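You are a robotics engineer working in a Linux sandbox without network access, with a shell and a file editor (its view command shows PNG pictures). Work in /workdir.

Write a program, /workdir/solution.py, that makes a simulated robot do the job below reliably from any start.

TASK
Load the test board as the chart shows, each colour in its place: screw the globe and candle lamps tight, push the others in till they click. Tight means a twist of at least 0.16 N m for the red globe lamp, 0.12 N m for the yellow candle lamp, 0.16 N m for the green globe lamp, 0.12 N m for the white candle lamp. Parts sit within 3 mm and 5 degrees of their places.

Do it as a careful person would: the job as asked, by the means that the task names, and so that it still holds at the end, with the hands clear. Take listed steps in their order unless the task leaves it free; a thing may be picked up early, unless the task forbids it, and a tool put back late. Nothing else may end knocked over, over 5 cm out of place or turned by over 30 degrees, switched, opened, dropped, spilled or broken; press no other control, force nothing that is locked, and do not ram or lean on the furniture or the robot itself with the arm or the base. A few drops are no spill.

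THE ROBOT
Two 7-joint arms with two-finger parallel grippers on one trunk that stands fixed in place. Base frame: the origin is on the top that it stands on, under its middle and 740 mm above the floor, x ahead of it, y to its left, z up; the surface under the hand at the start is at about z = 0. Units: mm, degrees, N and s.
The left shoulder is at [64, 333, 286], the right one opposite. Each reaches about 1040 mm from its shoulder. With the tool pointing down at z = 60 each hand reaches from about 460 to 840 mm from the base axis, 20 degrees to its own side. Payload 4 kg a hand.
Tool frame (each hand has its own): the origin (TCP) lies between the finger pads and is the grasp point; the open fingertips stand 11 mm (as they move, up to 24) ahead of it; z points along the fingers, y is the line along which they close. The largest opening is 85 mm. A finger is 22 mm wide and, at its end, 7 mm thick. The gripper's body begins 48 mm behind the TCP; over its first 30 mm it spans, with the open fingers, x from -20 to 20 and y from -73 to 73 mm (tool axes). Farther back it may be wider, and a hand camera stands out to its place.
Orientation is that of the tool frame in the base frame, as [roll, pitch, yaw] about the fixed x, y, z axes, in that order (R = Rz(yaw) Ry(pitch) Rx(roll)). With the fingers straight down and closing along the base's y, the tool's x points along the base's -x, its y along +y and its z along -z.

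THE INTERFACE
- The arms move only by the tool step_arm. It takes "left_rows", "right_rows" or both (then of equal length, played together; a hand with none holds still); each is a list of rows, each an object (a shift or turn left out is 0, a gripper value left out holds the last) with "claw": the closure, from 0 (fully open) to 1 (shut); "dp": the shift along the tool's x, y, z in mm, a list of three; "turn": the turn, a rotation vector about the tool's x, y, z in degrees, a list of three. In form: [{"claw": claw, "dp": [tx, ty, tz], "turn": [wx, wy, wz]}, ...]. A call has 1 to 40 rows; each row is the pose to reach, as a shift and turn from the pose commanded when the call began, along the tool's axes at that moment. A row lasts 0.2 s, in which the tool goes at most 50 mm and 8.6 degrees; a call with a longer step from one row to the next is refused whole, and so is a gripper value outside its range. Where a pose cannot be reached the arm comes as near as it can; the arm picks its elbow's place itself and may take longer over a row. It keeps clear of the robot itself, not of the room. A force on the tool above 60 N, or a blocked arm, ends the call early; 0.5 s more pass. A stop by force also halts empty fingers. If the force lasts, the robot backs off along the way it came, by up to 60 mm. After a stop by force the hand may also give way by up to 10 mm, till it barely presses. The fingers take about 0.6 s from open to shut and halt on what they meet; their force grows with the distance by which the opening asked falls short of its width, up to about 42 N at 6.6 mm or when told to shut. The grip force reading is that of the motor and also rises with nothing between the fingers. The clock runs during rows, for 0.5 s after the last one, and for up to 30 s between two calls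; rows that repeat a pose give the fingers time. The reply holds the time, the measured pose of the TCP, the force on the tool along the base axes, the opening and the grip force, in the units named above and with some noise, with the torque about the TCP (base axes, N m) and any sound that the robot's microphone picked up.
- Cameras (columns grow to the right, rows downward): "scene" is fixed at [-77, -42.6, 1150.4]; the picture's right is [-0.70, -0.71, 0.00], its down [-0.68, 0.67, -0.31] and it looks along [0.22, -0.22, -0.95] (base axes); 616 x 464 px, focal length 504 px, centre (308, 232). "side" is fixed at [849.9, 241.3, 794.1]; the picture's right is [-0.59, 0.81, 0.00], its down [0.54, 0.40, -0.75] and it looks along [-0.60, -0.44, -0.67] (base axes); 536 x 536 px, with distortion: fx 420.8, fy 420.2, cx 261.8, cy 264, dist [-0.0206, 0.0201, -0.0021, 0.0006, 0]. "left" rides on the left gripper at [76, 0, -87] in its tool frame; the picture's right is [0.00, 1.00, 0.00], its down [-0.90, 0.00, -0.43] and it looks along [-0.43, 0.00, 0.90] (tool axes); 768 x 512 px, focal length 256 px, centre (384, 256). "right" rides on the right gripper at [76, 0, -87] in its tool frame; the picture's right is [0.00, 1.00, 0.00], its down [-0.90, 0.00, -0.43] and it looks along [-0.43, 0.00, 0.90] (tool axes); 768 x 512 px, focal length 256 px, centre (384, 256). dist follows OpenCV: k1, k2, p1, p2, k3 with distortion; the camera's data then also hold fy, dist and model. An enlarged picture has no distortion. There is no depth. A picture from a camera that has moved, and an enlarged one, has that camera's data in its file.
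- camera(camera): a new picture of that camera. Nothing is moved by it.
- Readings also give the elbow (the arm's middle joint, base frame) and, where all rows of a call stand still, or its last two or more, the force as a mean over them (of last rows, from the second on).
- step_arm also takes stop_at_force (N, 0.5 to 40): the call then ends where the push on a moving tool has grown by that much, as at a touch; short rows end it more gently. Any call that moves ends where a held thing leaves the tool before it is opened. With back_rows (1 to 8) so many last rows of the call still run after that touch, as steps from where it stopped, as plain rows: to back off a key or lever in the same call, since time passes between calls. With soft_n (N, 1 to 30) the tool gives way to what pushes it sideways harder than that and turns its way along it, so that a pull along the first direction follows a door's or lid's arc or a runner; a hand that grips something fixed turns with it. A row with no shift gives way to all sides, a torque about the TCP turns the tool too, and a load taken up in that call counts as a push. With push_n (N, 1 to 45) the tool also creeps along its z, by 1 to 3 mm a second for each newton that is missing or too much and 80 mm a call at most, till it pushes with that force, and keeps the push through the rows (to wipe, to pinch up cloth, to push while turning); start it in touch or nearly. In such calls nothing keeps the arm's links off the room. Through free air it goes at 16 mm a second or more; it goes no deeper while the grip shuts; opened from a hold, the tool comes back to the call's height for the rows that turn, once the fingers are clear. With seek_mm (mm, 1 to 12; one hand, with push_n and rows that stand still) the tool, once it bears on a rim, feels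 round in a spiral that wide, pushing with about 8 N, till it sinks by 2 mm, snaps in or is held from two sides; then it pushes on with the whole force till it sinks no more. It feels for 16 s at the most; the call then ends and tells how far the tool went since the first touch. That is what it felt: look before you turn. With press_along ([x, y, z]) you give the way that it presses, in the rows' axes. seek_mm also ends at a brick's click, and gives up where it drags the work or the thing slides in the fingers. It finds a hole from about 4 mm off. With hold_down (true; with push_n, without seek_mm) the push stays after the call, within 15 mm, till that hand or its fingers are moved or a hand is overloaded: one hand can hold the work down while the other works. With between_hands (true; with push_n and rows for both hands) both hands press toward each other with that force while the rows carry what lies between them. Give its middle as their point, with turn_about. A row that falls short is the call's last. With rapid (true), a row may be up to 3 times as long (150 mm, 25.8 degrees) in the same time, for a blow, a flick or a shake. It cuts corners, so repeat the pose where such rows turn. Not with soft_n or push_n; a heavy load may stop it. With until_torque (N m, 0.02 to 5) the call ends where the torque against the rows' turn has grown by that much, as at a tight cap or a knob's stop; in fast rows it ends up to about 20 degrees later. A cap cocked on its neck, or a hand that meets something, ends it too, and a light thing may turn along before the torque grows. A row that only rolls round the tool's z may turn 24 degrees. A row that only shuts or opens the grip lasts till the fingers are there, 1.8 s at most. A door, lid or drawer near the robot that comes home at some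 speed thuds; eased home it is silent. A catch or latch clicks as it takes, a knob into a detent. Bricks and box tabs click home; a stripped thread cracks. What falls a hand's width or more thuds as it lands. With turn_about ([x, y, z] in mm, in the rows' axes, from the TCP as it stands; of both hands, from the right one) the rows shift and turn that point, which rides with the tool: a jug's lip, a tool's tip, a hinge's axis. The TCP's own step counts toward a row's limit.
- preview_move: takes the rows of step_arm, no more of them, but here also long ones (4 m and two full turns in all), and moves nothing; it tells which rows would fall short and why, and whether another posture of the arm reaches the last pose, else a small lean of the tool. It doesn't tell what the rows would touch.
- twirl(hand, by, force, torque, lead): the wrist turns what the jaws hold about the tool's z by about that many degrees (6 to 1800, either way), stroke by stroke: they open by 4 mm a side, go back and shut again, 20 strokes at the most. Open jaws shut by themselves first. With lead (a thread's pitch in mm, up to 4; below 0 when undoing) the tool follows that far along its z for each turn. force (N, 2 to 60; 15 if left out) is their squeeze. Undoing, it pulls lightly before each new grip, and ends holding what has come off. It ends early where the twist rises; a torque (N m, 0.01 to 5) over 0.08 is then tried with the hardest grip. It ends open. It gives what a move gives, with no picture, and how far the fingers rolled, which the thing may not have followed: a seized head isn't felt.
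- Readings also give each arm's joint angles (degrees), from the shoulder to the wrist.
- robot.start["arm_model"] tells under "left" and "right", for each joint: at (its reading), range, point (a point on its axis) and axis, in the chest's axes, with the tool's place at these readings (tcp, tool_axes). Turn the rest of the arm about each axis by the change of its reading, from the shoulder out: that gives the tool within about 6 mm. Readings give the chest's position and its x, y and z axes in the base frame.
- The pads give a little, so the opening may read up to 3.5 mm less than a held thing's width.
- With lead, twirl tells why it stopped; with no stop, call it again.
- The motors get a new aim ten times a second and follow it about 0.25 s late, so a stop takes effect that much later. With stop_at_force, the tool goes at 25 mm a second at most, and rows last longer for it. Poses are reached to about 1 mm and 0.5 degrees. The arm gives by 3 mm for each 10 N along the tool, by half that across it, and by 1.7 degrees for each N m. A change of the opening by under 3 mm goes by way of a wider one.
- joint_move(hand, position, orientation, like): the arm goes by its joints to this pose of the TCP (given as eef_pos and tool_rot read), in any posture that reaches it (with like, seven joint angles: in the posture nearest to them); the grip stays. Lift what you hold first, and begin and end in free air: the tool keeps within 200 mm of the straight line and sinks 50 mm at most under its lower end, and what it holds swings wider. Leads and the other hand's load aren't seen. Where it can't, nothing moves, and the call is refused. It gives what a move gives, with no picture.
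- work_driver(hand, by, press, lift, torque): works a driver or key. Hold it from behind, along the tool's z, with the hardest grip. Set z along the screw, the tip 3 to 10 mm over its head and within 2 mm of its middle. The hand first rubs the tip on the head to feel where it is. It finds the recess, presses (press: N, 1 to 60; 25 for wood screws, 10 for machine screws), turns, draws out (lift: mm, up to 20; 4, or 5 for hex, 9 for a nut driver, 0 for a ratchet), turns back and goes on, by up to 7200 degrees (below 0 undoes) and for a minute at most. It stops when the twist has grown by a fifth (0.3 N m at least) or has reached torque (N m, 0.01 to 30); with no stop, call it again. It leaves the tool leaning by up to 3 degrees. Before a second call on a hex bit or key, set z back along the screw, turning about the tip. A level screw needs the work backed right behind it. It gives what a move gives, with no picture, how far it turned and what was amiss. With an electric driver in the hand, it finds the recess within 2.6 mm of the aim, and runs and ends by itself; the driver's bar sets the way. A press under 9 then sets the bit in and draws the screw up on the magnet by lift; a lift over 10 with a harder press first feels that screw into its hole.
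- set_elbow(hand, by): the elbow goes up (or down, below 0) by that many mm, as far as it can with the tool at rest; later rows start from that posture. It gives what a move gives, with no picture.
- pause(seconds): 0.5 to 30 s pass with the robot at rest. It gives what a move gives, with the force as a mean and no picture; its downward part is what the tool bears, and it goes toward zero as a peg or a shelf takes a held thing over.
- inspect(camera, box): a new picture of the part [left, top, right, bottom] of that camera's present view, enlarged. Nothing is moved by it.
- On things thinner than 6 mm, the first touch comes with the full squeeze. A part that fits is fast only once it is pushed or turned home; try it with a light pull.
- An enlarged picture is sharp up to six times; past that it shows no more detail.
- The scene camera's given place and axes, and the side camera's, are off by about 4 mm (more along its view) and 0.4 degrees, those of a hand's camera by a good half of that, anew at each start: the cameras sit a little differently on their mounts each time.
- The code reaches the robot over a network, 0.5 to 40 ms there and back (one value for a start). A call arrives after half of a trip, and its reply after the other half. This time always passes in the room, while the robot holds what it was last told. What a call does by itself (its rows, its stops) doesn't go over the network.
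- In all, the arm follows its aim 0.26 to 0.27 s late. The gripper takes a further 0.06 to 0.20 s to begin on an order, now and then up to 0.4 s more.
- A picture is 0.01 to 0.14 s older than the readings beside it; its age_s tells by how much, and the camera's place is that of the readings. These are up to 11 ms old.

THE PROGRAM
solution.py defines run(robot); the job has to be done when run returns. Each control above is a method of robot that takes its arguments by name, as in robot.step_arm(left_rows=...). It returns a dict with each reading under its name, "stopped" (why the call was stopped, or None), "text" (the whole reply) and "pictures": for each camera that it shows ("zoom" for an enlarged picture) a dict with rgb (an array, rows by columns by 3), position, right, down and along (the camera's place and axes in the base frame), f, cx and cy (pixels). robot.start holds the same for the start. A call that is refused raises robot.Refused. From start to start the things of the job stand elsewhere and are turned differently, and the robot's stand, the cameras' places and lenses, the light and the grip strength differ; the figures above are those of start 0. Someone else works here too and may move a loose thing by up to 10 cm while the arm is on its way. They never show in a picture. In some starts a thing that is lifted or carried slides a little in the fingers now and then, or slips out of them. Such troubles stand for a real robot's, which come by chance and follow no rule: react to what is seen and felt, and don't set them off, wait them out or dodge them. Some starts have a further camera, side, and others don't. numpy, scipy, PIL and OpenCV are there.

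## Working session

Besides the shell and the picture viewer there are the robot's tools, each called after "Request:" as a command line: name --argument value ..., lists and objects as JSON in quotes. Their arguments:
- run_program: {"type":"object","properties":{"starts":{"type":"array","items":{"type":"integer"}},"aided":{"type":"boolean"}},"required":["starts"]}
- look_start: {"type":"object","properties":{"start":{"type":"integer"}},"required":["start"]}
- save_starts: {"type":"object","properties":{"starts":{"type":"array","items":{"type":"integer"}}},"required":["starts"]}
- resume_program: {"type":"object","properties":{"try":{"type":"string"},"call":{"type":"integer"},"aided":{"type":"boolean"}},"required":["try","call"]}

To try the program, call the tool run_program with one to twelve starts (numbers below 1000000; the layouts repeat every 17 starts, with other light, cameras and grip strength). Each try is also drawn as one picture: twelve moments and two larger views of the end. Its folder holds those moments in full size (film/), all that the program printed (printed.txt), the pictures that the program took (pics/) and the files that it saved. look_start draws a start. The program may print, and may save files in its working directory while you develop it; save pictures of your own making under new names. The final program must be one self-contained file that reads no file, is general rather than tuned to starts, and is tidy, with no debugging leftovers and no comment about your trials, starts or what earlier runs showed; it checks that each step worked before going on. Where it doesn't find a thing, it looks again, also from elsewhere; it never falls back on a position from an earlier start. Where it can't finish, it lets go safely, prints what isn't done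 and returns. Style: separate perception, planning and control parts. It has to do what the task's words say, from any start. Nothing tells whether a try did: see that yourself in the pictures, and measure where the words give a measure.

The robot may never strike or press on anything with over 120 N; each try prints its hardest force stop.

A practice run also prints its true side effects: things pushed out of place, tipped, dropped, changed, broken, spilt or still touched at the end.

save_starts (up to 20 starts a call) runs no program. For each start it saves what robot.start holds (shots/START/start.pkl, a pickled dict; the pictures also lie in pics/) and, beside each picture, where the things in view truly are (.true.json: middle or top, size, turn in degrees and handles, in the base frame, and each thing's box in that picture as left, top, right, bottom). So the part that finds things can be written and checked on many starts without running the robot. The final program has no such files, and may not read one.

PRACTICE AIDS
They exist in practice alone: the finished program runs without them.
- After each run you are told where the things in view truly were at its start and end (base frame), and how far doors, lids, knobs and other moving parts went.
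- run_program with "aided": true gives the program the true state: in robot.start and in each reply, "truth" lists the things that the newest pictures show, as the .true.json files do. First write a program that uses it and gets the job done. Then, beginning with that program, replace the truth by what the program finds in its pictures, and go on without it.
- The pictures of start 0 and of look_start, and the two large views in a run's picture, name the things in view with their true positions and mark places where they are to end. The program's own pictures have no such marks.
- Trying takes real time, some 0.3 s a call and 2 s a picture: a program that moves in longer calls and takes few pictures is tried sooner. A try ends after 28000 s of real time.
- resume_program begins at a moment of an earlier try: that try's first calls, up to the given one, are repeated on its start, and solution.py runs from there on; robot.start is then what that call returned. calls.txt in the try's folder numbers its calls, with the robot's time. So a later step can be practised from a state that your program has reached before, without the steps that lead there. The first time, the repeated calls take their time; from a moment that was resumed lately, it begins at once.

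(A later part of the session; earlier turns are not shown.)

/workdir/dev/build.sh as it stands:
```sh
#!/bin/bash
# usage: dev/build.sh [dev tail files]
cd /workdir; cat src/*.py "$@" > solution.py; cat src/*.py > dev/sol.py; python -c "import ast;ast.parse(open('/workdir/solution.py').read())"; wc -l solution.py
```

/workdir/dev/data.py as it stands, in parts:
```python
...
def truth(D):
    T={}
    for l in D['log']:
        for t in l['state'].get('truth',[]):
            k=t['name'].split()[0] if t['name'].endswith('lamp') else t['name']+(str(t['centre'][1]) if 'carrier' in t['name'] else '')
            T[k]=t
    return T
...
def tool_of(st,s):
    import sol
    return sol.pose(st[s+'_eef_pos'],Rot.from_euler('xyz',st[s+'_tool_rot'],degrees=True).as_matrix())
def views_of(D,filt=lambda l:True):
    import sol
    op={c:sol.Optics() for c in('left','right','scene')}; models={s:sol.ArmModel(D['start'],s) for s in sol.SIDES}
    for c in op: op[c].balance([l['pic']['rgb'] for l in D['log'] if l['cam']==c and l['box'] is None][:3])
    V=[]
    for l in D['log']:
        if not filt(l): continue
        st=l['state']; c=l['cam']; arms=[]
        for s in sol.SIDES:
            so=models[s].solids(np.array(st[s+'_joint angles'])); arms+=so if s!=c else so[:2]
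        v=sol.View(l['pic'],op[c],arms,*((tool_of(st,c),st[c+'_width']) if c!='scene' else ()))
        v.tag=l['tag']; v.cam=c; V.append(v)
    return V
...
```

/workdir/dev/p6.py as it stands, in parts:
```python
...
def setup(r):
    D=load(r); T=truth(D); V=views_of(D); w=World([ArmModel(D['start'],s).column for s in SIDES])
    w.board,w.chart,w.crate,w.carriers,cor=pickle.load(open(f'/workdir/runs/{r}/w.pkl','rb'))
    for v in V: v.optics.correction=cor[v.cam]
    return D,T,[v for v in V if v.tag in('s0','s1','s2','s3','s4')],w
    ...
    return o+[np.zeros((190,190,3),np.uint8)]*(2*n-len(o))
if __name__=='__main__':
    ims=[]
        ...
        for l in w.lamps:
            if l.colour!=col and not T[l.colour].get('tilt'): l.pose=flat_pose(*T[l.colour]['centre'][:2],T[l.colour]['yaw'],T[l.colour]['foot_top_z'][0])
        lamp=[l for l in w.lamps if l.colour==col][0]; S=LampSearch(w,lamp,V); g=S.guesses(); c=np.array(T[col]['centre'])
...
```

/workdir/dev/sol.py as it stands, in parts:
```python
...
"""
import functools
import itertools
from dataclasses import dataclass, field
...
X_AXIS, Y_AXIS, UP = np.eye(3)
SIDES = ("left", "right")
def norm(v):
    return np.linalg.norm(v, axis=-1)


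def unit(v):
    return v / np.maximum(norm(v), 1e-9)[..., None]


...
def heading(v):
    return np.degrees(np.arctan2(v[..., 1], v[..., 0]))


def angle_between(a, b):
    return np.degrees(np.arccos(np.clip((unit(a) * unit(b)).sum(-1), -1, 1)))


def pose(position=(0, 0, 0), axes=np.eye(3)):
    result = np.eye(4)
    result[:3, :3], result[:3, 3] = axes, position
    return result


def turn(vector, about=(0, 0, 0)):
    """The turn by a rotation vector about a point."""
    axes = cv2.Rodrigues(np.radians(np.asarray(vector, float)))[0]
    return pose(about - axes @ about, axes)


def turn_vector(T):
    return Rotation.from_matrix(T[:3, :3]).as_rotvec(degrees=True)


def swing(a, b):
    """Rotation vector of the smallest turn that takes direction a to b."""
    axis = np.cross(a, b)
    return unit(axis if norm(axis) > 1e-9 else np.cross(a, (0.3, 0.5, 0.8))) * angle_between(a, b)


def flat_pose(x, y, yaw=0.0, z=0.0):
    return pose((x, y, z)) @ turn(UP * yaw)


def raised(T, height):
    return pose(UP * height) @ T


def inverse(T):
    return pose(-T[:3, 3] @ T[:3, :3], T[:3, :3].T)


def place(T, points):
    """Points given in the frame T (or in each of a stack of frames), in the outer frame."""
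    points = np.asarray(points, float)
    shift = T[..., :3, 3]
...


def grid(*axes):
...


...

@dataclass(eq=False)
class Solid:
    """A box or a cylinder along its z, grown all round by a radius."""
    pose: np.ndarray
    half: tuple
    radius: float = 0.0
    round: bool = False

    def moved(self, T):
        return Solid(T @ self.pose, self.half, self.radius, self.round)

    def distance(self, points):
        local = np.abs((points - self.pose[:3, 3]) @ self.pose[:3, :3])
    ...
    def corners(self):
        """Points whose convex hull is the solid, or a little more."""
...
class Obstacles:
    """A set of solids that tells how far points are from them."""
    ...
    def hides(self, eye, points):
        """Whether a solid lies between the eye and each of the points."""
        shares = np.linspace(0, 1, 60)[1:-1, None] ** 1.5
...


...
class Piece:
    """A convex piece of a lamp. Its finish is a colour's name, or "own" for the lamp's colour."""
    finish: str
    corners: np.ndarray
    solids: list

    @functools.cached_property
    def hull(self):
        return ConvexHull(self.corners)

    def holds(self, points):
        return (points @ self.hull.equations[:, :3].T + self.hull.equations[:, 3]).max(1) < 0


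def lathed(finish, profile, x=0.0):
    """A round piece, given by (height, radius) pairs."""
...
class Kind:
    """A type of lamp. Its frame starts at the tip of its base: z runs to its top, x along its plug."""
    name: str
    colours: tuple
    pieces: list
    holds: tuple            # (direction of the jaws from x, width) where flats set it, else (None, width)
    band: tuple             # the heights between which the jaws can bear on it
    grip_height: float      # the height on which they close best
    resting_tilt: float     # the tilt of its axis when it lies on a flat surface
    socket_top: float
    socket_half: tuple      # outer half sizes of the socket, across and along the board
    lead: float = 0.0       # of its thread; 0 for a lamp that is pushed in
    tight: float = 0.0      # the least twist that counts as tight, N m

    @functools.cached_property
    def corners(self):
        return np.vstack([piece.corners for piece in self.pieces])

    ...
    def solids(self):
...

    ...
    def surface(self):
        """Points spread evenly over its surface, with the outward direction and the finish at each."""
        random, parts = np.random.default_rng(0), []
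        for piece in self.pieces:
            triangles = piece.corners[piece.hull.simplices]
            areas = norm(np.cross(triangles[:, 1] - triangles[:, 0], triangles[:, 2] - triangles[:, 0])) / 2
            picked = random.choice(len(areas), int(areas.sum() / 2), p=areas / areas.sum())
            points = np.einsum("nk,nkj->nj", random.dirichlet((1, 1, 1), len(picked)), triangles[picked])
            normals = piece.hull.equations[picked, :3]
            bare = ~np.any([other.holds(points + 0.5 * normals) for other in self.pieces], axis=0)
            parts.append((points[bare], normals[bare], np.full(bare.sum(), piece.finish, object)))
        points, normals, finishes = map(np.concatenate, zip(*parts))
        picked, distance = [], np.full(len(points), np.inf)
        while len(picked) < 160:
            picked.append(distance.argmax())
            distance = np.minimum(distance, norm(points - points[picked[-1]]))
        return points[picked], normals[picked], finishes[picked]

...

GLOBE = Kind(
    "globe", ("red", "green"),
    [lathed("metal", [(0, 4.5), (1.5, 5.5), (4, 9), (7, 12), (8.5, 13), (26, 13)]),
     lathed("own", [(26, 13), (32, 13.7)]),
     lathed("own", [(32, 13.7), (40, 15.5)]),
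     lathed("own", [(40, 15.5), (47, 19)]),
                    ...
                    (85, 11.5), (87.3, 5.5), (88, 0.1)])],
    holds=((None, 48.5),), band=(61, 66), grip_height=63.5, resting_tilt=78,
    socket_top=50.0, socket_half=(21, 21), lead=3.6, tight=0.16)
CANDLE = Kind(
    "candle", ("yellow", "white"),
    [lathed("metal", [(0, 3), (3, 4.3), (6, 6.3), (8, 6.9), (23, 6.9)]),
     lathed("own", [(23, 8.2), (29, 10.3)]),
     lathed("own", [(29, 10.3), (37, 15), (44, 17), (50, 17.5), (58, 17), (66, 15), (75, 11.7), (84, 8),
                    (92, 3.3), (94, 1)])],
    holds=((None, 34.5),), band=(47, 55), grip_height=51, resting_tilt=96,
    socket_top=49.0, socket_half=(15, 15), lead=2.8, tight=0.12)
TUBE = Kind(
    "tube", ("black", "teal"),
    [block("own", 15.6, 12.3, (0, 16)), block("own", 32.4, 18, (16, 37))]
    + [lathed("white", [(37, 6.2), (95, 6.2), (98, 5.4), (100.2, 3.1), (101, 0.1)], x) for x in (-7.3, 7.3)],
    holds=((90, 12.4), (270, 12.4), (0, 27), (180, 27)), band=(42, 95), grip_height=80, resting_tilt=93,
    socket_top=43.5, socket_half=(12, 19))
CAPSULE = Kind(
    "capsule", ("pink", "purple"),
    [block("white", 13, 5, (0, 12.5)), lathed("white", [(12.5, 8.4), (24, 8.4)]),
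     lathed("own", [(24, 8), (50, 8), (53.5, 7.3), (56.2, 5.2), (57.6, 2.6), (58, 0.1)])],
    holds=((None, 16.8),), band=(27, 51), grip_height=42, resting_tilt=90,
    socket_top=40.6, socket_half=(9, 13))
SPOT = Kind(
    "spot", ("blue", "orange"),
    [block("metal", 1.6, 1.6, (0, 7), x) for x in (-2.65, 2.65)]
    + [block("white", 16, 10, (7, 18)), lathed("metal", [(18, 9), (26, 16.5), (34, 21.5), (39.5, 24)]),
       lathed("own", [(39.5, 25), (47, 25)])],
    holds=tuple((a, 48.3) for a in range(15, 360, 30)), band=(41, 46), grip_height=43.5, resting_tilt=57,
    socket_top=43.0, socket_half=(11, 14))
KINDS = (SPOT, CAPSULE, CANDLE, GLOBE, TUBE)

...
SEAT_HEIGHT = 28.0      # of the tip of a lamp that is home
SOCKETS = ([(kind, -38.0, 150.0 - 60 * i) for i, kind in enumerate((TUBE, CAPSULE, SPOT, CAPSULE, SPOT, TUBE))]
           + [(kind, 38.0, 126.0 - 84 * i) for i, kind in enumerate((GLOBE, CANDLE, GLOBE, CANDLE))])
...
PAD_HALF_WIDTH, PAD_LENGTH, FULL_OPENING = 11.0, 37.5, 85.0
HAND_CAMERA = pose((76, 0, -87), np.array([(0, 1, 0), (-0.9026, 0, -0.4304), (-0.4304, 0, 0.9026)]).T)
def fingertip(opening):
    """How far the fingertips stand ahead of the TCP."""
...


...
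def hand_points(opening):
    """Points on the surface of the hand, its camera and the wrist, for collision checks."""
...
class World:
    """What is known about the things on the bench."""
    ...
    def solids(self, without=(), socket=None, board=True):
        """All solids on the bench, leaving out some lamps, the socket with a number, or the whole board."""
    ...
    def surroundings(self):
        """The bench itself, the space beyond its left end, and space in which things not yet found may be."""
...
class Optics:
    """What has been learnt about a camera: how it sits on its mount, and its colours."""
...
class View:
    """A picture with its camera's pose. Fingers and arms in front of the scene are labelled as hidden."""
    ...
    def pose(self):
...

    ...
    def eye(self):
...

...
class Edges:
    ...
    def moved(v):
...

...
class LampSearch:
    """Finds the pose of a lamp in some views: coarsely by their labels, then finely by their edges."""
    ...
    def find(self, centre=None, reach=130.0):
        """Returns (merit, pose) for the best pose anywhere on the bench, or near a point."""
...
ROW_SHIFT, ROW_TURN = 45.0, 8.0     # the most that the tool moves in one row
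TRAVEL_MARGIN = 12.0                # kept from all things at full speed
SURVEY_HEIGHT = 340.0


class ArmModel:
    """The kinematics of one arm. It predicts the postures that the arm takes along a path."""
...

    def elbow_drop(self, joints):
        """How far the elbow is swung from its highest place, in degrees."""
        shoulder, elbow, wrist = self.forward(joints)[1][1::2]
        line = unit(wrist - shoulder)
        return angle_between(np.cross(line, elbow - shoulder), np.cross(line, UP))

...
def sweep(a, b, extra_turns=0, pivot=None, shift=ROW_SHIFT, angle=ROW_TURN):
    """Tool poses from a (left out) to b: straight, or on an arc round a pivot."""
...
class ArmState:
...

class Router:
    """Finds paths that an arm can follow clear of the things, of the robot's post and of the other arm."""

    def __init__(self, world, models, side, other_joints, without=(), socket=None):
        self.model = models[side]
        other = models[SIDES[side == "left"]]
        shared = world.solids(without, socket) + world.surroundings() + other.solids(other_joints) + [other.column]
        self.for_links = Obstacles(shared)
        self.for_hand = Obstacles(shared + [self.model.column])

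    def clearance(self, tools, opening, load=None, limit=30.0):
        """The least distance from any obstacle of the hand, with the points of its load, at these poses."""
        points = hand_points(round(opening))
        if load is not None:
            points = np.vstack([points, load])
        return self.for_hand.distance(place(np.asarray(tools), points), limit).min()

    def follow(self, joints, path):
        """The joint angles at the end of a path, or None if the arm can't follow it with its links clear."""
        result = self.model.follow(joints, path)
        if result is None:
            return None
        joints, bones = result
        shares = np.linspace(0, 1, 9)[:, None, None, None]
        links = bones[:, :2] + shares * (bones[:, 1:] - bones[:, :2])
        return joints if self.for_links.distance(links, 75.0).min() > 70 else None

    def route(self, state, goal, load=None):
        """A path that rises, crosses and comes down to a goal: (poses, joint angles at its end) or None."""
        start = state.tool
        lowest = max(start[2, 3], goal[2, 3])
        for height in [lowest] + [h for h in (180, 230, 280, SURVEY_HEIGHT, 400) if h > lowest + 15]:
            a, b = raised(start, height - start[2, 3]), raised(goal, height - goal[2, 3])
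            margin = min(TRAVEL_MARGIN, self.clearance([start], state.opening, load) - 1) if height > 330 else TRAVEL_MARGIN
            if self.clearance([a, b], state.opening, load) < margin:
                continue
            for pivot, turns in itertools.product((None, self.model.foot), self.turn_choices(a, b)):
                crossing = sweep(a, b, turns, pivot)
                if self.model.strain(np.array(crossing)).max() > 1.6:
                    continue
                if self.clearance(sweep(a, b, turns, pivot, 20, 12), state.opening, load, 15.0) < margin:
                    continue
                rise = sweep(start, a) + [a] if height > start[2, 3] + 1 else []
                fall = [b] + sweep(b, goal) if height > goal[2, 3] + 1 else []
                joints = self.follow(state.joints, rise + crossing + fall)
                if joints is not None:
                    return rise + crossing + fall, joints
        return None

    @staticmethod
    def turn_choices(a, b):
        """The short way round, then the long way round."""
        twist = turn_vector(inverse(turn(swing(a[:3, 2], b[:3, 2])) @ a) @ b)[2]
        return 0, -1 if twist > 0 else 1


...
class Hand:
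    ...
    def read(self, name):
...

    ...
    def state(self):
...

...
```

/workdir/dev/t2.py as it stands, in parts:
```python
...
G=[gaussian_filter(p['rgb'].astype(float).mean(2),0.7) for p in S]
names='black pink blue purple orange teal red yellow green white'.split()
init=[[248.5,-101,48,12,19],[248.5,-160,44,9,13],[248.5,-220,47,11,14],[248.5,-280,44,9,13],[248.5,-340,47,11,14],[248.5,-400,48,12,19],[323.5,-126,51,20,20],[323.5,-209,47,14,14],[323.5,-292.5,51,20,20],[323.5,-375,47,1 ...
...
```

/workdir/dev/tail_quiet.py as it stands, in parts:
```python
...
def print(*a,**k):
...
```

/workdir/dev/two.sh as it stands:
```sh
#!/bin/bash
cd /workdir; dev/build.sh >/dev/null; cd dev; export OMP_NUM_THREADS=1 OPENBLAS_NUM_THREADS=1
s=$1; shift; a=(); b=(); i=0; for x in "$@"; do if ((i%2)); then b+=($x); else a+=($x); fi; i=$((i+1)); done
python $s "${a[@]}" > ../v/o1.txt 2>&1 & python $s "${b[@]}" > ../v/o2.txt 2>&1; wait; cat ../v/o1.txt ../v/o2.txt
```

```bash
cd /workdir
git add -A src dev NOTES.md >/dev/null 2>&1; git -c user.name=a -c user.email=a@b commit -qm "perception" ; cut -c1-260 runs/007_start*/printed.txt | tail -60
```

```text
stroke t 449.7 p [325.2, -124.0, 107.7] [180.0, 0.2, 159.9] w 48.4 g 40.4 F [-0.1, -4.7, 1.3] T [-0.02, 0.03, -0.02] stop None {} 4.5
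TRUTH [([325.0, -124.0, 80.0], 2.0, 0, [36.0, 125.0])]
claw0.30 t 451.6 p [325.2, -123.9, 107.7] [179.9, 0.3, 159.7] w 59.6 g 0.1 F [0.1, 0.0, -0.7] T [0.02, -0.01, 0.0] stop None {} 2.5
claw1.00 t 456.0 p [324.7, -123.8, 107.6] [179.8, 0.0, -19.8] w 48.5 g 40.7 F [-1.2, -0.5, 3.4] T [-0.03, 0.02, -0.01] stop None {} 2.2
LIM [[190.0, -310.0]] [7.0, 28.4, -41.3, 122.3, 29.6, 39.6, -88.1]
stroke t 458.8 p [325.2, -124.0, 105.8] [179.9, 0.3, 159.9] w 48.5 g 41.3 F [-0.4, -3.7, 1.1] T [-0.01, 0.06, -0.01] stop None {} 5.0
TRUTH [([325.0, -124.0, 79.0], -178.0, 0, [35.0, 123.0])]
claw0.30 t 459.8 p [324.5, -123.2, 104.8] [179.9, 0.3, 159.8] w 59.6 g 0.0 F [-0.3, 0.1, 0.6] T [0.0, 0.0, -0.01] stop None {} 1.1
claw1.00 t 464.1 p [324.4, -123.6, 105.4] [179.9, -0.1, -19.9] w 48.2 g 40.8 F [-1.5, -2.0, 1.4] T [0.05, -0.01, 0.02] stop None {} 1.3
LIM [[190.0, -310.0]] [7.1, 28.7, -41.3, 122.6, 30.3, 39.2, -89.0]
stroke t 466.8 p [325.8, -124.1, 103.6] [180.0, 0.4, 159.7] w 48.2 g 40.8 F [0.3, -4.1, 1.5] T [-0.09, 0.08, 0.02] stop None {} 3.0
TRUTH [([325.0, -124.0, 77.0], 1.0, 0, [33.0, 121.0])]
claw0.30 t 468.9 p [325.7, -124.1, 103.6] [179.9, 0.6, 159.6] w 59.7 g 0.0 F [0.4, -0.3, -0.5] T [-0.01, 0.0, 0.03] stop None {} 1.5
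claw1.00 t 473.1 p [324.8, -123.9, 103.5] [179.9, -0.1, -19.8] w 48.3 g 41.0 F [-2.0, -2.3, 0.6] T [0.02, -0.05, -0.03] stop None {} 1.5
LIM [[190.0, -310.0]] [7.4, 28.8, -40.8, 122.7, 30.5, 38.8, -89.1]
stroke t 475.9 p [325.4, -124.0, 101.9] [-180.0, 0.3, 159.7] w 48.3 g 41.1 F [0.8, -4.6, -0.1] T [-0.01, 0.11, 0.03] stop None {} 4.0
TRUTH [([325.0, -124.0, 75.0], -180.0, 0, [31.0, 119.0])]
claw0.30 t 477.8 p [325.3, -123.8, 101.9] [179.9, 0.4, 159.7] w 59.7 g 0.1 F [0.2, -0.2, 0.3] T [0.0, -0.02, -0.01] stop None {} 2.5
claw1.00 t 482.0 p [324.9, -123.9, 102.1] [179.8, -0.1, -19.8] w 48.5 g 41.3 F [-0.1, -0.3, -0.2] T [0.0, 0.0, -0.01] stop None {} 1.9
LIM [[190.0, -310.0]] [7.0, 29.4, -41.6, 122.7, 31.5, 38.9, -90.1]
stroke t 484.8 p [325.2, -124.0, 100.5] [179.9, 0.2, 159.8] w 48.5 g 40.9 F [1.7, -5.0, 0.4] T [-0.03, 0.09, 0.02] stop None {} 5.0
TRUTH [([325.0, -124.0, 73.0], -1.0, 0, [29.0, 117.0])]
claw0.30 t 486.7 p [325.2, -124.0, 100.6] [179.9, 0.3, 160.0] w 59.8 g 0.1 F [-0.9, 0.8, -0.3] T [0.01, 0.0, -0.01] stop None {} 1.8
claw1.00 t 491.1 p [325.4, -124.1, 100.5] [179.8, -0.2, -19.8] w 48.5 g 40.9 F [-1.2, 0.0, 3.3] T [0.04, 0.01, 0.0] stop None {} 3.7
LIM [[190.0, -310.0]] [7.0, 29.7, -41.7, 122.7, 32.1, 38.8, -90.5]
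stroke t 493.1 p [324.8, -124.5, 99.6] [179.8, 0.0, -115.8] w 48.5 g 41.2 F [0.8, -0.8, 0.8] T [-0.06, 0.02, -0.15] stop stopped in row 7 (right hand): the torque grew by the amount asked; the commanded pose is now the measured one {'stopped in row 7 (right ha
TRUTH [([325.0, -124.0, 72.0], -97.0, 0, [28.0, 116.0])]
claw0.30 t 494.2 p [324.8, -124.5, 99.6] [179.8, 0.1, -115.3] w 59.8 g 0.1 F [-0.7, 0.2, -0.4] T [0.01, 0.0, -0.02] stop None {} 1.5
claw1.00 t 498.8 p [325.0, -124.2, 100.1] [-179.9, -0.1, 64.6] w 48.4 g 41.2 F [-0.6, 0.6, 0.0] T [0.03, -0.01, -0.01] stop None {} 2.0
creep t 500.5 p [325.0, -124.1, 100.1] [-179.9, -0.1, 61.6] w 48.4 g 40.4 F [0.3, 0.1, 0.4] T [0.02, -0.04, 0.21] stop None {} 2.3
   yaw -100.0 [28.0, 116.0]
creep t 502.3 p [325.0, -124.1, 100.0] [-179.9, -0.1, 58.1] w 48.4 g 40.8 F [-0.5, 0.1, -0.4] T [0.01, -0.02, 0.19] stop None {} 2.8
   yaw -103.0 [28.0, 116.0]
creep t 504.0 p [325.0, -124.1, 100.0] [-179.9, -0.1, 54.6] w 48.4 g 40.9 F [-0.2, 0.5, 0.3] T [0.0, -0.04, 0.22] stop None {} 2.5
   yaw -107.0 [28.0, 116.0]
creep t 505.7 p [325.0, -124.1, 100.0] [-179.9, -0.1, 51.0] w 48.4 g 40.8 F [0.6, -0.2, 0.4] T [0.01, -0.02, 0.28] stop None {} 2.1
   yaw -110.0 [28.0, 116.0]
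creep t 507.5 p [325.0, -124.1, 99.9] [-179.9, -0.1, 48.8] w 48.4 g 41.3 F [0.5, -0.8, 0.8] T [0.03, 0.04, 0.86] stop None {} 2.1
   yaw -112.0 [28.0, 116.0]
creep t 509.2 p [325.3, -123.7, 99.9] [-179.9, -0.2, 45.4] w 48.4 g 40.9 F [2.2, 0.2, -0.1] T [0.02, -0.01, 1.05] stop None {} 2.4
   yaw -112.0 [28.0, 116.0]
creep t 510.9 p [324.7, -124.3, 99.9] [-179.9, -0.2, 42.1] w 48.4 g 41.0 F [-0.6, -1.2, 0.6] T [-0.01, 0.02, 1.05] stop None {} 2.3
   yaw -112.0 [28.0, 116.0]
creep t 512.7 p [325.0, -124.1, 99.8] [-179.9, -0.3, 38.5] w 48.4 g 40.9 F [1.5, -0.4, 0.6] T [0.03, -0.02, 1.04] stop None {} 2.2
   yaw -112.0 [28.0, 116.0]
creep t 514.4 p [325.0, -124.1, 99.8] [-179.9, 0.0, 35.0] w 48.4 g 41.1 F [0.7, -0.9, 0.7] T [0.02, 0.01, 1.08] stop None {} 2.6
   yaw -112.0 [28.0, 116.0]
creep t 516.1 p [325.2, -123.9, 99.7] [-179.9, 0.0, 31.3] w 48.4 g 40.8 F [1.2, 0.4, 0.2] T [0.02, 0.04, 0.99] stop None {} 2.6
   yaw -112.0 [28.0, 116.0]
creep t 517.9 p [324.2, -124.6, 99.7] [-179.8, -0.1, 28.0] w 48.4 g 41.4 F [0.0, -0.6, 0.8] T [0.0, 0.03, 1.06] stop None {} 2.6
   yaw -112.0 [28.0, 116.0]
creep t 519.6 p [325.0, -124.0, 99.3] [-179.9, -0.1, 24.5] w 48.4 g 40.5 F [0.5, -1.5, -0.3] T [0.02, -0.01, 1.04] stop None {} 2.3
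   yaw -112.0 [28.0, 116.0]
creep t 521.4 p [324.9, -124.1, 99.3] [-179.9, -0.1, 20.9] w 48.4 g 41.1 F [0.4, 0.0, 0.7] T [0.02, 0.01, 1.04] stop None {} 2.6
   yaw -112.0 [28.0, 116.0]
creep t 523.1 p [325.1, -124.0, 99.2] [-179.9, -0.1, 17.6] w 48.4 g 40.7 F [0.7, -1.7, -0.1] T [0.02, 0.02, 1.07] stop None {} 2.2
   yaw -112.0 [28.0, 116.0]
claw0.30 t 524.0 p [325.1, -124.0, 99.2] [-179.9, -0.1, 15.6] w 59.5 g 0.0 F [0.3, 0.1, 0.1] T [-0.01, 0.01, -0.03] stop None {} 0.8
go right [ 325.1 -124.   215. ] err [-0.2 -0.3 -0.7] 0.22 None t 525.2 J [-9.5, 19.3, -59.7, 112.7, 19.5, 58.4, -43.6] F [0.5, -0.3, -0.9] pics [] 1.11
TRUTH [([325.0, -124.0, 72.0], -112.0, 0, [28.0, 116.0])]bash: git: command not found
```

```bash
cd /workdir && mkdir -p bak && cp -r src bak/src_0105; grep -n -i -A1 "twirl" runs/006_start0/printed.txt runs/007_start0/printed.txt | cut -c1-520; sed -n 205,215p runs/006_start0/calls.txt; sed -n 240,246p runs/006_start0/calls.txt
```

```text
runs/006_start0/printed.txt:219:twirl t 304.8 p [325.1, -291.3, 101.7] [180.0, 0.0, 179.9] w 0.1 g 34.0 F [-0.4, 0.2, 0.4] T [0.0, -0.02, -0.03] stop the jaws are shut, and hold nothing {'fingers rolled': 0.0, 'strokes': 0} 2.1
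runs/006_start0/printed.txt-220-   depth 21.7
--
runs/006_start0/printed.txt:222:twirl t 306.9 p [325.1, -291.3, 101.7] [180.0, 0.0, 179.9] w 0.1 g 34.1 F [1.2, -0.1, 1.7] T [-0.03, 0.0, -0.01] stop the jaws are shut, and hold nothing {'fingers rolled': 0.0, 'strokes': 0} 2.3
runs/006_start0/printed.txt-223-   depth 21.7
--
runs/006_start0/printed.txt:253:twirl t 409.5 p [325.0, -208.2, 90.0] [179.8, 0.0, 109.6] w 50.2 g 0.1 F [0.2, 0.4, -0.5] T [0.0, 0.0, 0.0] stop None {'fingers rolled': 790.0, 'strokes': 5} 78.8
runs/006_start0/printed.txt-254-   depth 22.1
--
runs/006_start0/printed.txt:256:twirl t 448.5 p [325.3, -207.8, 88.3] [179.6, 0.3, -112.6] w 49.2 g 0.1 F [0.6, 0.5, 0.2] T [-0.02, 0.0, -0.03] stop the twist at the wrist rose to the torque asked for {'fingers rolled': 270.0, 'strokes': 4} 47.9
runs/006_start0/printed.txt-257-   depth 23.8
205 295.2 s step_arm
206 295.9 s step_arm
207 297.0 s pause
208 297.0 s camera
209 302.7 s step_arm
210 304.8 s twirl
211 304.8 s camera
212 306.9 s twirl
213 306.9 s camera
214 308.2 s step_arm
215 309.4 s step_arm
240 342.6 s camera
241 347.4 s step_arm
242 409.5 s twirl
243 409.5 s camera
244 448.5 s twirl
245 448.5 s camera
246 449.5 s step_arm
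```

```bash
cd /workdir && python - <<'E'
s=open('src/10_shapes.py').read()
s=s.replace('''@dataclass(eq=False)
class Kind:''','''@dataclass(eq=False)
class Hold:
    """Where the jaws can close on a lamp."""
    width: float
    heights: tuple              # along the lamp, the best first
    directions: tuple = ()      # from the lamp's x, where its shape sets them
    flat: bool = False          # whether the jaws turn the lamp until its flats lie on them
    cost: float = 0.0


@dataclass(eq=False)
class Kind:''')
a=s.index("    holds: tuple  "); b=s.index("    socket_top: float")
s=s[:a]+"    holds: list\n"+s[b:]
s=s.replace("holds=((None, 48.5),), band=(61, 66), grip_height=63.5, resting_tilt=78,\n    socket_top","holds=[Hold(48.5, (63.5,))], socket_top")
s=s.replace("holds=((None, 34.5),), band=(47, 55), grip_height=51, resting_tilt=96,\n    socket_top","holds=[Hold(34.5, (51,))], socket_top")
s=s.replace("holds=((90, 12.4), (270, 12.4), (0, 27), (180, 27)), band=(42, 95), grip_height=80, resting_tilt=93,",
"holds=[Hold(12.4, (78, 60), (90, 270), flat=True), Hold(27, (78, 60), (0, 180), cost=0.5),\n           Hold(32.4, (33,), (0, 180), flat=True, cost=0.5)],")
s=s.replace("holds=((None, 16.8),), band=(27, 51), grip_height=42, resting_tilt=90,\n    socket_top","holds=[Hold(16.4, (41, 46))], socket_top")
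s=s.replace("holds=tuple((a, 48.3) for a in range(15, 360, 30)), band=(41, 46), grip_height=43.5, resting_tilt=57,\n    socket_top","holds=[Hold(48.3, (43.5,), tuple(range(15, 360, 30)), flat=True)], socket_top")
s=s.replace("KINDS = (SPOT, CAPSULE, CANDLE, GLOBE, TUBE)","KINDS = (GLOBE, CANDLE, SPOT, CAPSULE, TUBE)")
s=s.replace("def holds(self, points):","def contains(self, points):").replace("other.holds(points","other.contains(points")
a=s.index("    @functools.cached_property\n    def skin"); b=s.index("GLOBE = Kind")
s=s[:a]+'''    @functools.cached_property
    def skin(self):
        """Points for collision checks."""
        return np.vstack([self.surface[0], self.corners[::7]])


'''+s[b:]
open('src/10_shapes.py','w').write(s)

s=open('src/41_arm.py').read()
s=s.replace('''    def elbow_drop(''','''    @functools.cached_property
    def viewpoints(self):
        """Easy tool poses above the bench from which to look."""
        places = [self.foot + place(turn(UP * bearing), (radius, 0, height)) for bearing in range(-110, 111, 10)
                  for radius in range(260, 680, 45) for height in LOOK_HEIGHTS]
        tools = np.array([self.upright(position, roll) for position in places for roll in range(-120, 121, 30)])
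        return tools[(self.strain(tools) < 0.5) & (tools[:, 0, 3] > 60)]

    def elbow_drop(''')
open('src/41_arm.py','w').write(s)
s=open('src/40_head.py').read()
s=s.replace('''TRAVEL_MARGIN = 12.0                # kept from all things at full speed
SURVEY_HEIGHT = 340.0
''','''SURVEY_HEIGHT = 340.0
LOOK_HEIGHTS = (160.0, 240.0, SURVEY_HEIGHT)
''')
open('src/40_head.py','w').write(s)

s=open('src/42_route.py').read()
a=s.index('class Router'); 
s=s[:a]+'''class Router:
    """Finds paths that an arm can follow clear of the things, of the robot's post and of the other arm."""

    def __init__(self, world, model, other_arm, without=(), socket=None):
        self.model = model
        shared = world.solids(without, socket) + world.surroundings() + list(other_arm)
        self.for_links = Obstacles(shared + [column for column in world.columns if column is not model.column])
        self.for_hand = Obstacles(shared + world.columns)

    def clearance(self, tools, opening, load=None, limit=15.0):
        """The least distance from any obstacle of the hand, with the points of its load, at these poses."""
        points = hand_points(round(opening))
        if load is not None:
            points = np.vstack([points, load])
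        return self.for_hand.distance(place(np.asarray(tools), points), limit).min()

    def follow(self, joints, path):
        """The joint angles at the end of a path, or None if the arm can't follow it with its links clear."""
        result = self.model.follow(joints, path)
        if result is None:
            return None
        joints, bones = result
        shares = np.linspace(0, 1, 9)[:, None, None, None]
        links = bones[:, :2] + shares * (bones[:, 1:] - bones[:, :2])
        return joints if self.for_links.distance(links, 75.0).min() > 70 else None

    def route(self, state, goal, load=None):
        """A path that rises, crosses as low as it can and comes down to a goal: (poses, last joint angles) or None."""
        start = state.tool
        lowest = max(start[2, 3], goal[2, 3])
        for margin, rise in itertools.product((12.0, 5.0), (0, 25, 50, 80, 120, 170, 230, 300)):
            a, b = (raised(T, lowest + rise - T[2, 3]) for T in (start, goal))
            if lowest + rise > 450 and rise or self.clearance([a, b], state.opening, load) < margin:
                continue
            for turns, pivot in itertools.product(self.turn_choices(a, b), (None, self.model.foot)):
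                crossing = sweep(a, b, turns, pivot)
                if self.model.strain(np.array(crossing)).max() > max(1.0, self.model.strain(start) + 0.1):
                    continue
                if self.clearance(sweep(a, b, turns, pivot, 20, 12), state.opening, load) < margin:
                    continue
                path = sweep(start, a) + [a] if a[2, 3] > start[2, 3] + 1 else []
                path += crossing + ([b] + sweep(b, goal) if b[2, 3] > goal[2, 3] + 1 else [])
                joints = self.follow(state.joints, path)
                if joints is not None:
                    return path, joints
        return None

    @staticmethod
    def turn_choices(a, b):
        """The short way round, then the long way round."""
        twist = turn_vector(inverse(turn(swing(a[:3, 2], b[:3, 2])) @ a) @ b)[2]
        return 0, -1 if twist > 0 else 1

    def first_reachable(self, state, goals, count=12):
        """The path to the first of some goals that is clear and has a route, or None."""
        clear = (goal for goal in goals if self.clearance([goal], state.opening, limit=25.0) > 20)
        routes = (self.route(state, goal) for goal in itertools.islice(clear, count))
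        return next((route[0] for route in routes if route), None)

    def effort(self, state, tools):
        """About how many seconds it takes to get to each of some tool poses."""
        shift = tools[:, :3, 3] - state.tool[:3, 3]
        roll = np.abs(self.model.roll(tools) - self.model.roll(state.tool))
        return np.maximum(norm(shift[:, :2]) / 200, roll / 40) + np.abs(shift[:, 2]) / 200


'''
open('src/42_route.py','w').write(s)
E
cat > src/44_looks.py <<'E'
@functools.lru_cache(maxsize=None)
def free_field():
    """For each pixel of a hand camera, how many pixels away the picture's rim or the open fingers are."""
    picture = dict(zip(("right", "down", "along", "position"), HAND_CAMERA[:3].T), f=256, cx=384, cy=256,
                   rgb=np.zeros((512, 768, 3), np.uint8))
    free = ~View(picture, Optics(), tool=np.eye(4), opening=FULL_OPENING).covered
    return ndimage.distance_transform_edt(np.pad(free[1:-1, 1:-1], 1))


def foresee(tools, points):
    """For each tool pose and each point: the room around it in the hand camera's picture (mm), and its depth."""
    cameras = tools @ HAND_CAMERA
    local = (points - cameras[:, None, :3, 3]) @ cameras[:, :3, :3]
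    depth = np.maximum(local[..., 2], 1.0)
    u, v = np.clip(256 * local[..., :2] / depth[..., None] + (384, 256), 0, (767, 511)).astype(int).transpose(2, 0, 1)
    return free_field()[v, u] * depth / 256, depth


def plan_overview(router, state, cells, need, visited):
    """A path to the viewpoint that best shows the cells still in need of a look, or None."""
    tools = router.model.viewpoints
    tools = tools[tools[:, 2, 3] == SURVEY_HEIGHT]
    room, depth = foresee(tools, cells)
    steep = angle_between((tools @ HAND_CAMERA)[:, None, :3, 3] - cells, UP) < 55
    gain = ((room > 25) & (depth < 560) & steep) @ need
    for tool in visited:
        gain *= np.clip(norm(tools[:, :3, 3] - tool[:3, 3]) / 150, 0.2, 1)
    order = np.argsort(-gain / (6 + router.effort(state, tools)))
    return router.first_reachable(state, tools[order[gain[order] > 0.12 * len(cells)]])


def plan_look(router, state, points, slant, earlier, blockers):
    """A path to a viewpoint that shows some points from close by at about a slant from above, or None.
    Slanted looks come from other sides than the earlier views; steep ones have the camera turned otherwise."""
    tools, centre = router.model.viewpoints, points.mean(0)
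    cameras = tools @ HAND_CAMERA
    sight = cameras[:, :3, 3] - centre
    cost = 0.25 * router.effort(state, tools) + norm(sight) / 160 + ((angle_between(sight, UP) - slant) / 12) ** 2
    for view in earlier:
        if slant > 30:
            cost += 2.5 * np.cos(np.radians(heading(sight) - heading(view.eye - centre))) ** 2
        else:
            cost += 4 * np.maximum(cameras[:, :3, 0] @ view.pose[:3, 0], 0)
    cost[foresee(tools, points)[0].min(1) < 20] = np.inf
    best = [i for i in np.argsort(cost)[:150] if cost[i] < np.inf]
    hidden = [5 * blockers.hides(cameras[i, :3, 3], points).mean() for i in best]
    return router.first_reachable(state, tools[best][np.argsort(cost[best] + hidden)]) if best else None


def plan_retreat(router, state, busy):
    """A path that takes an idle hand well away from the points where the other one will work, or None."""
    tools = router.model.viewpoints
    tools = np.concatenate([[state.tool], tools[(tools[:, 2, 3] == SURVEY_HEIGHT) & (np.abs(router.model.roll(tools)) < 70)]])
    distance = norm((tools[:, None, :3, 3] - busy)[..., :2]).min(1)
    order = np.argsort(router.effort(state, tools) - np.minimum(distance, 420) / 25 + 5 * (tools[:, 2, 3] < 300))
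    return router.first_reachable(state, tools[order], count=30) if order[0] else None


E
cat > src/46_grasps.py <<'E'
@dataclass(eq=False)
class Grip:
    """A way to hold a lamp."""
    tool: np.ndarray        # in the lamp's frame
    hold: Hold
    cost: float
    opening: float = None   # with which the fingers come to it

    @property
    def upright(self):
        return self.tool[2, 2] < -0.995


@dataclass(eq=False)
class Transfer:
    """A plan to take a lamp with one hand and to bring it to a target pose."""
    side: str
    grip: Grip
    target: np.ndarray
    cost: float


def grips_on(lamp):
    """The ways to close the jaws on a lamp as it now stands or lies. The tool may lean about the line of the jaws."""
    level = heading(np.cross(lamp.pose[2, :3], UP))
    bites = ((14, 0),) if lamp.pose[2, 2] > 0.97 else ((14, 0), (9, 3), (6, 5), (4, 7))
    for hold in lamp.kind.holds:
        directions = hold.directions or level + np.arange(0, 360, 15)
        for direction, lean, height in itertools.product(directions, LEANS, hold.heights):
            frame = pose(UP * height) @ turn(UP * (direction - 90)) @ turn(X_AXIS * 180) @ turn(Y_AXIS * lean)
            rise = (lamp.pose @ frame)[2, :3]
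            if abs(rise[1]) > (0.75 if hold.directions else 0.3) or rise[2] > -0.45:
                continue
            cost = hold.cost + 0.2 * hold.heights.index(height) + (lean / 35) ** 2 + 4 * abs(rise[1]) + 2 * (1 + rise[2])
            for i, (depth, aside) in enumerate(bites):
                tool = frame @ pose((np.sign(rise[0]) * aside, 0, depth - fingertip(hold.width)))
                yield Grip(tool, hold, cost + 0.35 * i + 0.2 * (lean != 0) * (1 + 5 * bool(lamp.kind.lead)))


def way_out(tool, length):
    """The pose from which the fingers come to a tool pose: above it, in the plane of the pads."""
    return pose(unit(UP - tool[:3, 1] * tool[2, 1]) * length) @ tool


def corridor(tool):
    return [way_out(tool, length) for length in (0, 10, 22, 36, 52, 70, 95, 125)]


def approach_length(lamp, grip):
    """How far out from a grip the fingertips are clear of the lamp's top."""
    tips = place(lamp.pose @ grip.tool, grid((-PAD_HALF_WIDTH, PAD_HALF_WIDTH), [0], [fingertip(grip.opening)]))
    return place(lamp.pose, lamp.kind.corners)[:, 2].max() - tips[:, 2].min() + 18


def hover_pose(lamp, target):
    """The pose above a target at which a carried lamp is looked at once more."""
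    return raised(target, 45.0)


class TransferPlanner:
    """Chooses a hand, a grip and a target pose for a lamp."""

    def __init__(self, lamp, routers):
        self.lamp, self.routers, self.known = lamp, routers, {}
        self.own = Obstacles(solid.moved(lamp.pose) for solid in lamp.kind.solids)

    def grip_penalty(self, side, grip):
        """Sets the opening for a grip and returns a cost for the lack of room around it; inf if it collides."""
        router, tool, width = self.routers[side], self.lamp.pose @ grip.tool, grip.hold.width
        room = router.clearance([tool], width)
        knuckles = hand_points(round(width))[hand_points(round(width))[:, 2] < fingertip(width) - PAD_LENGTH - 1]
        if room < 1.5 or self.own.distance(place(tool, knuckles), 1.0).min() < -0.5:
            return np.inf
        options = []
        for extra in (22, 15, 9):
            points = place(np.array(corridor(tool)), hand_points(round(width + extra)))
            low, high = router.for_hand.distance(points[:4], 8.0).min(), router.for_hand.distance(points[4:], 8.0).min()
            if low >= 1.5 and high > 6 and self.own.distance(points[:4], 3.0).min() > 1.5:
                options.append((0.25 * (8 - min(low, room)) + 0.06 * (22 - extra), width + extra))
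                if low >= min(room, 8):
                    break
        penalty, grip.opening = min(options, default=(np.inf, None))
        return penalty

    def target_penalty(self, side, grip, target):
        tools = [raised(target @ grip.tool, height) for height in (0, 15, 35, 60, 90, 125)]
        room = self.routers[side].clearance(tools, grip.hold.width + RELEASE_GAP, limit=8.0)
        return 0.25 * (8 - room) if room > 2 else np.inf

    def once(self, key, function, *arguments):
        if key not in self.known:
            self.known[key] = function(*arguments)
        return self.known[key]

    def transfers(self, targets, target_costs=0.0):
        """The transfers whose two ends are within reach and clear, the best first."""
        grips, queue = list(grips_on(self.lamp)), []
        tools = np.array([grip.tool for grip in grips])
        for side, router in self.routers.items():
            def strain(poses):
                return np.maximum(*(router.model.strain(raised(poses, height)) for height in (0, 70)))

            taking, placing = strain(self.lamp.pose @ tools)[:, None], strain(targets @ tools[:, None])
            roll = router.model.roll(targets @ tools[:, None])
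            costs = np.array([[grip.cost] for grip in grips]) + target_costs + 2.5 * (taking ** 2 + placing ** 2)
            costs += (np.abs(roll - router.model.roll(self.lamp.pose @ tools)[:, None]) + roll * bool(self.lamp.kind.lead)) / 400
            queue += [(costs[g, t], side, g, t, False) for g, t in np.argwhere(np.maximum(taking, placing) < 0.92)]
        heapq.heapify(queue)
        while queue:
            cost, side, g, t, checked = heapq.heappop(queue)
            if checked:
                yield Transfer(side, grips[g], targets[t], cost)
                continue
            cost += self.once(g, self.grip_penalty, side, grips[g])
            if cost < np.inf:
                key = (np.round(targets[t] @ grips[g].tool, 1) + 0.0).tobytes(), grips[g].hold
                cost += self.once(key, self.target_penalty, side, grips[g], targets[t])
            if cost < np.inf:
                heapq.heappush(queue, (cost, side, g, t, True))

    def approach(self, transfer, state):
        """The path to the start of a transfer, if the arm can then do all of it; else None."""
        lamp, grip, router = self.lamp, transfer.grip, self.routers[transfer.side]
        tool = lamp.pose @ grip.tool
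        before, lifted = way_out(tool, approach_length(lamp, grip)), way_out(tool, LIFT)
        lamp_as_obstacle = router.with_solids(self.own.solids)
        coming = lamp_as_obstacle.route(state, before)
        joints = coming and router.follow(coming[1], [tool, lifted])
        if joints is None:
            return None
        load, goal = place(inverse(grip.tool), lamp.kind.skin), transfer.target @ grip.tool
        carrying = router.route(ArmState(lifted, joints, grip.hold.width), raised(goal, HOVER), load)
        return coming[0] if carrying and router.follow(carrying[1], [goal]) is not None else None


def socket_targets(world, lamp):
    """The poses in which a lamp can go into its socket: a plug fits two ways, a thread any way."""
    seat = raised(world.seat(lamp), THREAD_TURNS * lamp.kind.lead)
    return np.array([seat @ turn(UP * yaw) for yaw in range(0, 360, 15 if lamp.kind.lead else 180)])


E
python - <<'E'
s=open('src/46_grasps.py').read()
a=s.index('def hover_pose'); b=s.index('class TransferPlanner')
s=s[:a]+s[b:]
open('src/46_grasps.py','w').write(s)
s=open('src/40_head.py').read()
s=s.replace('''SURVEY_HEIGHT)
''','''SURVEY_HEIGHT)
LEANS = (0, 12, -12, 24, -24, 36, -36, 45, -45, 54, -54, 63, -63)      # of the tool against a lamp's axis
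LIFT, HOVER = 20.0, 40.0            # how far a lamp is above its first and its last place when it is carried
RELEASE_GAP = 12.0                  # by which the jaws open to let go
''')
open('src/40_head.py','w').write(s)
s=open('src/42_route.py').read()
s=s.replace('''    def clearance(self''','''    def with_solids(self, solids):
        router = copy.copy(self)
        router.for_hand = Obstacles(self.for_hand.solids + solids)
        return router

    def clearance(self''',1)
open('src/42_route.py','w').write(s)
s=open('src/00_base.py').read()
s=s.replace("import functools\n","import copy\nimport functools\nimport heapq\n")
open('src/00_base.py','w').write(s)
s=open('src/10_shapes.py').read()
s=s.replace("SOCKETS = (","THREAD_TURNS = 3.0      # from where a thread takes to where it is home\nSOCKETS = (")
open('src/10_shapes.py','w').write(s)
E
cat > dev/g1.py <<'E'
from data import *
from sol import *
import sol
np.set_printoptions(precision=0,suppress=True,linewidth=200)
def layout(n):
    st=pickle.load(open(f'/workdir/shots/{n}/start.pkl','rb')); T={}
    for j in glob.glob(f'/workdir/shots/{n}/**/*.true.json',recursive=True):
        d=json.load(open(j)); d=d if isinstance(d,list) else d.get('things',d)
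        for t in d: T[t['name'].split()[0] if t['name'].endswith('lamp') else t['name']+(str(t['centre'][1]) if 'carrier' in t['name'] else '')]=t
    if glob.glob(f'/workdir/runs/009_start{n}/log.pkl'): T.update(truth(load(f'009_start{n}')))
    M={s:ArmModel(st,s) for s in SIDES}; w=World([M[s].column for s in SIDES])
    fp=lambda t:flat_pose(*t['centre'][:2],t['yaw']+90)
    for k,t in T.items():
        if 'crate' in k: w.crate=fp(t)
        if 'chart' in k: w.chart=fp(t)
        if 'carrier' in k: w.carriers.append(fp(t))
    w.board=flat_pose(286.9,w.crate[1,3]+460 if w.crate is not None else round(np.mean([c[1,3] for c in w.carriers])/50)*50)
    sock=dict(zip('black pink blue purple orange teal red yellow green white'.split(),range(10)))
    for l in w.lamps:
        l.socket=sock[l.colour]; t=T.get(l.colour)
        if t and not t.get('tilt'): l.pose=flat_pose(*t['centre'][:2],t['yaw'],t['foot_top_z'][0])
    for l in w.lamps:
        if l.pose is None and l.colour in T:
            fn=f'/workdir/runs/009_start{n}/lying.pkl'
            if not glob.glob(fn):
                import p6; D,_,V,w2=p6.setup(f'009_start{n}')
                for a,b in zip(w2.lamps,w.lamps): a.pose=b.pose
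                P=LampSearch(w2,w2.lamps[w.lamps.index(l)],V).find(np.array(T[l.colour]['centre']),50)[1]; pickle.dump(P,open(fn,'wb'))
            l.pose=pickle.load(open(fn,'rb'))
    return st,M,w
def home(st,M,w,s):
    T=M[s].upright(M[s].foot+(380,0,340)); t0=tool_of(st,s)
    q=M[s].follow(st[s+'_joint angles'],sweep(t0,T,0,M[s].foot))[0]
    return ArmState(T,q,85.)
def try_plan(st,M,w,l,H):
    R={s:Router(w,M[s],[],[l],l.socket) for s in SIDES}; P=TransferPlanner(l,R); n=0
    for tr in itertools.islice(P.transfers(socket_targets(w,l)),25):
        n+=1
        if P.approach(tr,H[tr.side]): return tr,n
    return None,n
if __name__=='__main__':
  for n in sys.argv[1:]:
    st,M,w=layout(n); H={s:home(st,M,w,s) for s in SIDES}; o=f'{n} by{w.board[1,3]:.0f}'; t=time.time()
    for l in sorted(w.lamps,key=lambda l:(not l.kind.lead,l.pose is None or l.pose[2,2]>.97)):
        if l.pose is None: o+=f' {l.colour[:3]}?'; continue
        tr,k=try_plan(st,M,w,l,H); ly='*' if l.pose[2,2]<.97 else ''
        o+=f' {l.colour[:3]}{ly}:'+(f'{tr.side[0]}{angle_between(tr.grip.tool[:3,2],-UP):.0f}c{tr.cost:.1f}'+(f'#{k}' if k>1 else '') if tr else f'FAIL{k}{l.pose[:3,3]}')
        l.pose=w.seat(l)
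    print(o,'%.0fs'%(time.time()-t),flush=True)
E
dev/two.sh g1.py $(seq 0 16)
```

```text
Traceback (most recent call last):
  File "/workdir/dev/g1.py", line 43, in <module>
    st,M,w=layout(n); H={s:home(st,M,w,s) for s in SIDES}; o=f'{n} by{w.board[1,3]:.0f}'; t=time.time()
                           ~~~~^^^^^^^^^^
  File "/workdir/dev/g1.py", line 33, in home
    q=M[s].follow(st[s+'_joint angles'],sweep(t0,T,0,M[s].foot))[0]
      ~~~~~~~~~~~~~~~~~~~~~~~~~~~~~~~~~~~~~~~~~~~~~~~~~~~~~~~~~~^^^
TypeError: 'NoneType' object is not subscriptable
Traceback (most recent call last):
  File "/workdir/dev/g1.py", line 43, in <module>
    st,M,w=layout(n); H={s:home(st,M,w,s) for s in SIDES}; o=f'{n} by{w.board[1,3]:.0f}'; t=time.time()
                           ~~~~^^^^^^^^^^
  File "/workdir/dev/g1.py", line 33, in home
    q=M[s].follow(st[s+'_joint angles'],sweep(t0,T,0,M[s].foot))[0]
      ~~~~~~~~~~~~~~~~~~~~~~~~~~~~~~~~~~~~~~~~~~~~~~~~~~~~~~~~~~^^^
TypeError: 'NoneType' object is not subscriptable
```

```bash
cd /workdir/dev && python - <<'E'
from g1 import *
for n in (0,1,2,3):
    st,M,w=layout(n)
    for s in SIDES:
        print(n,s,st[s+'_eef_pos'],st[s+'_tool_rot'],st[s+'_joint angles'],M[s].roll(tool_of(st,s)),M[s].foot)
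print(M['left'].limits.T,M['left'].upper,M['left'].fore,M['left'].last)
E
```

```text
0 left [371.4, -59.6, 258.2] [-180.0, 0.0, 180.0] [53.7, 27.9, 4.1, 78.7, -2.0, 73.4, 130.4] 128.60956927199567 [ 60. 330.   0.]
0 right [390.8, -490.5, 312.1] [179.9, 0.0, -180.0] [8.2, 9.6, 41.0, 97.1, -6.5, 75.7, -146.0] 154.0145921558742 [  60. -330.    0.]
1 left [369.1, -72.3, 351.2] [180.0, 0.0, -180.0] [52.6, 27.3, 0.6, 62.6, -0.3, 90.1, 127.9] 127.5173866851477 [ 60. 330.   0.]
1 right [404.3, -422.5, 292.5] [-180.0, 0.0, 180.0] [48.2, 23.6, 88.6, 102.3, -24.1, 78.2, -134.6] 164.93553350475855 [  60. -330.    0.]
2 left [375.6, -19.7, 242.6] [180.0, 0.0, -180.0] [42.9, 25.5, -7.3, 86.1, 3.4, 68.7, 129.3] 132.05273793031478 [ 60. 330.   0.]
2 right [419.6, -345.8, 307.9] [-180.0, 0.1, 179.9] [117.7, -41.2, 77.0, 99.5, 40.0, 91.2, 136.3] 177.5669929825267 [  60. -330.    0.]
3 left [462.9, 284.6, 316.1] [180.0, 0.0, -180.0] [-37.9, 26.3, -67.3, 87.7, 24.4, 82.2, 149.4] 173.5871214785044 [ 60. 330.   0.]
3 right [442.6, -125.2, 286.4] [180.0, 0.0, -180.0] [3.5, 22.2, -35.5, 87.2, 13.1, 74.8, 139.5] -151.83783693690657 [  60. -330.    0.]
[[-175. -126. -175.    2. -175. -117. -175.]
 [ 175.  126.  175.  145.  175.  117.  175.]] 420.868021258817 314.3872037629585 309.5000646203512
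```

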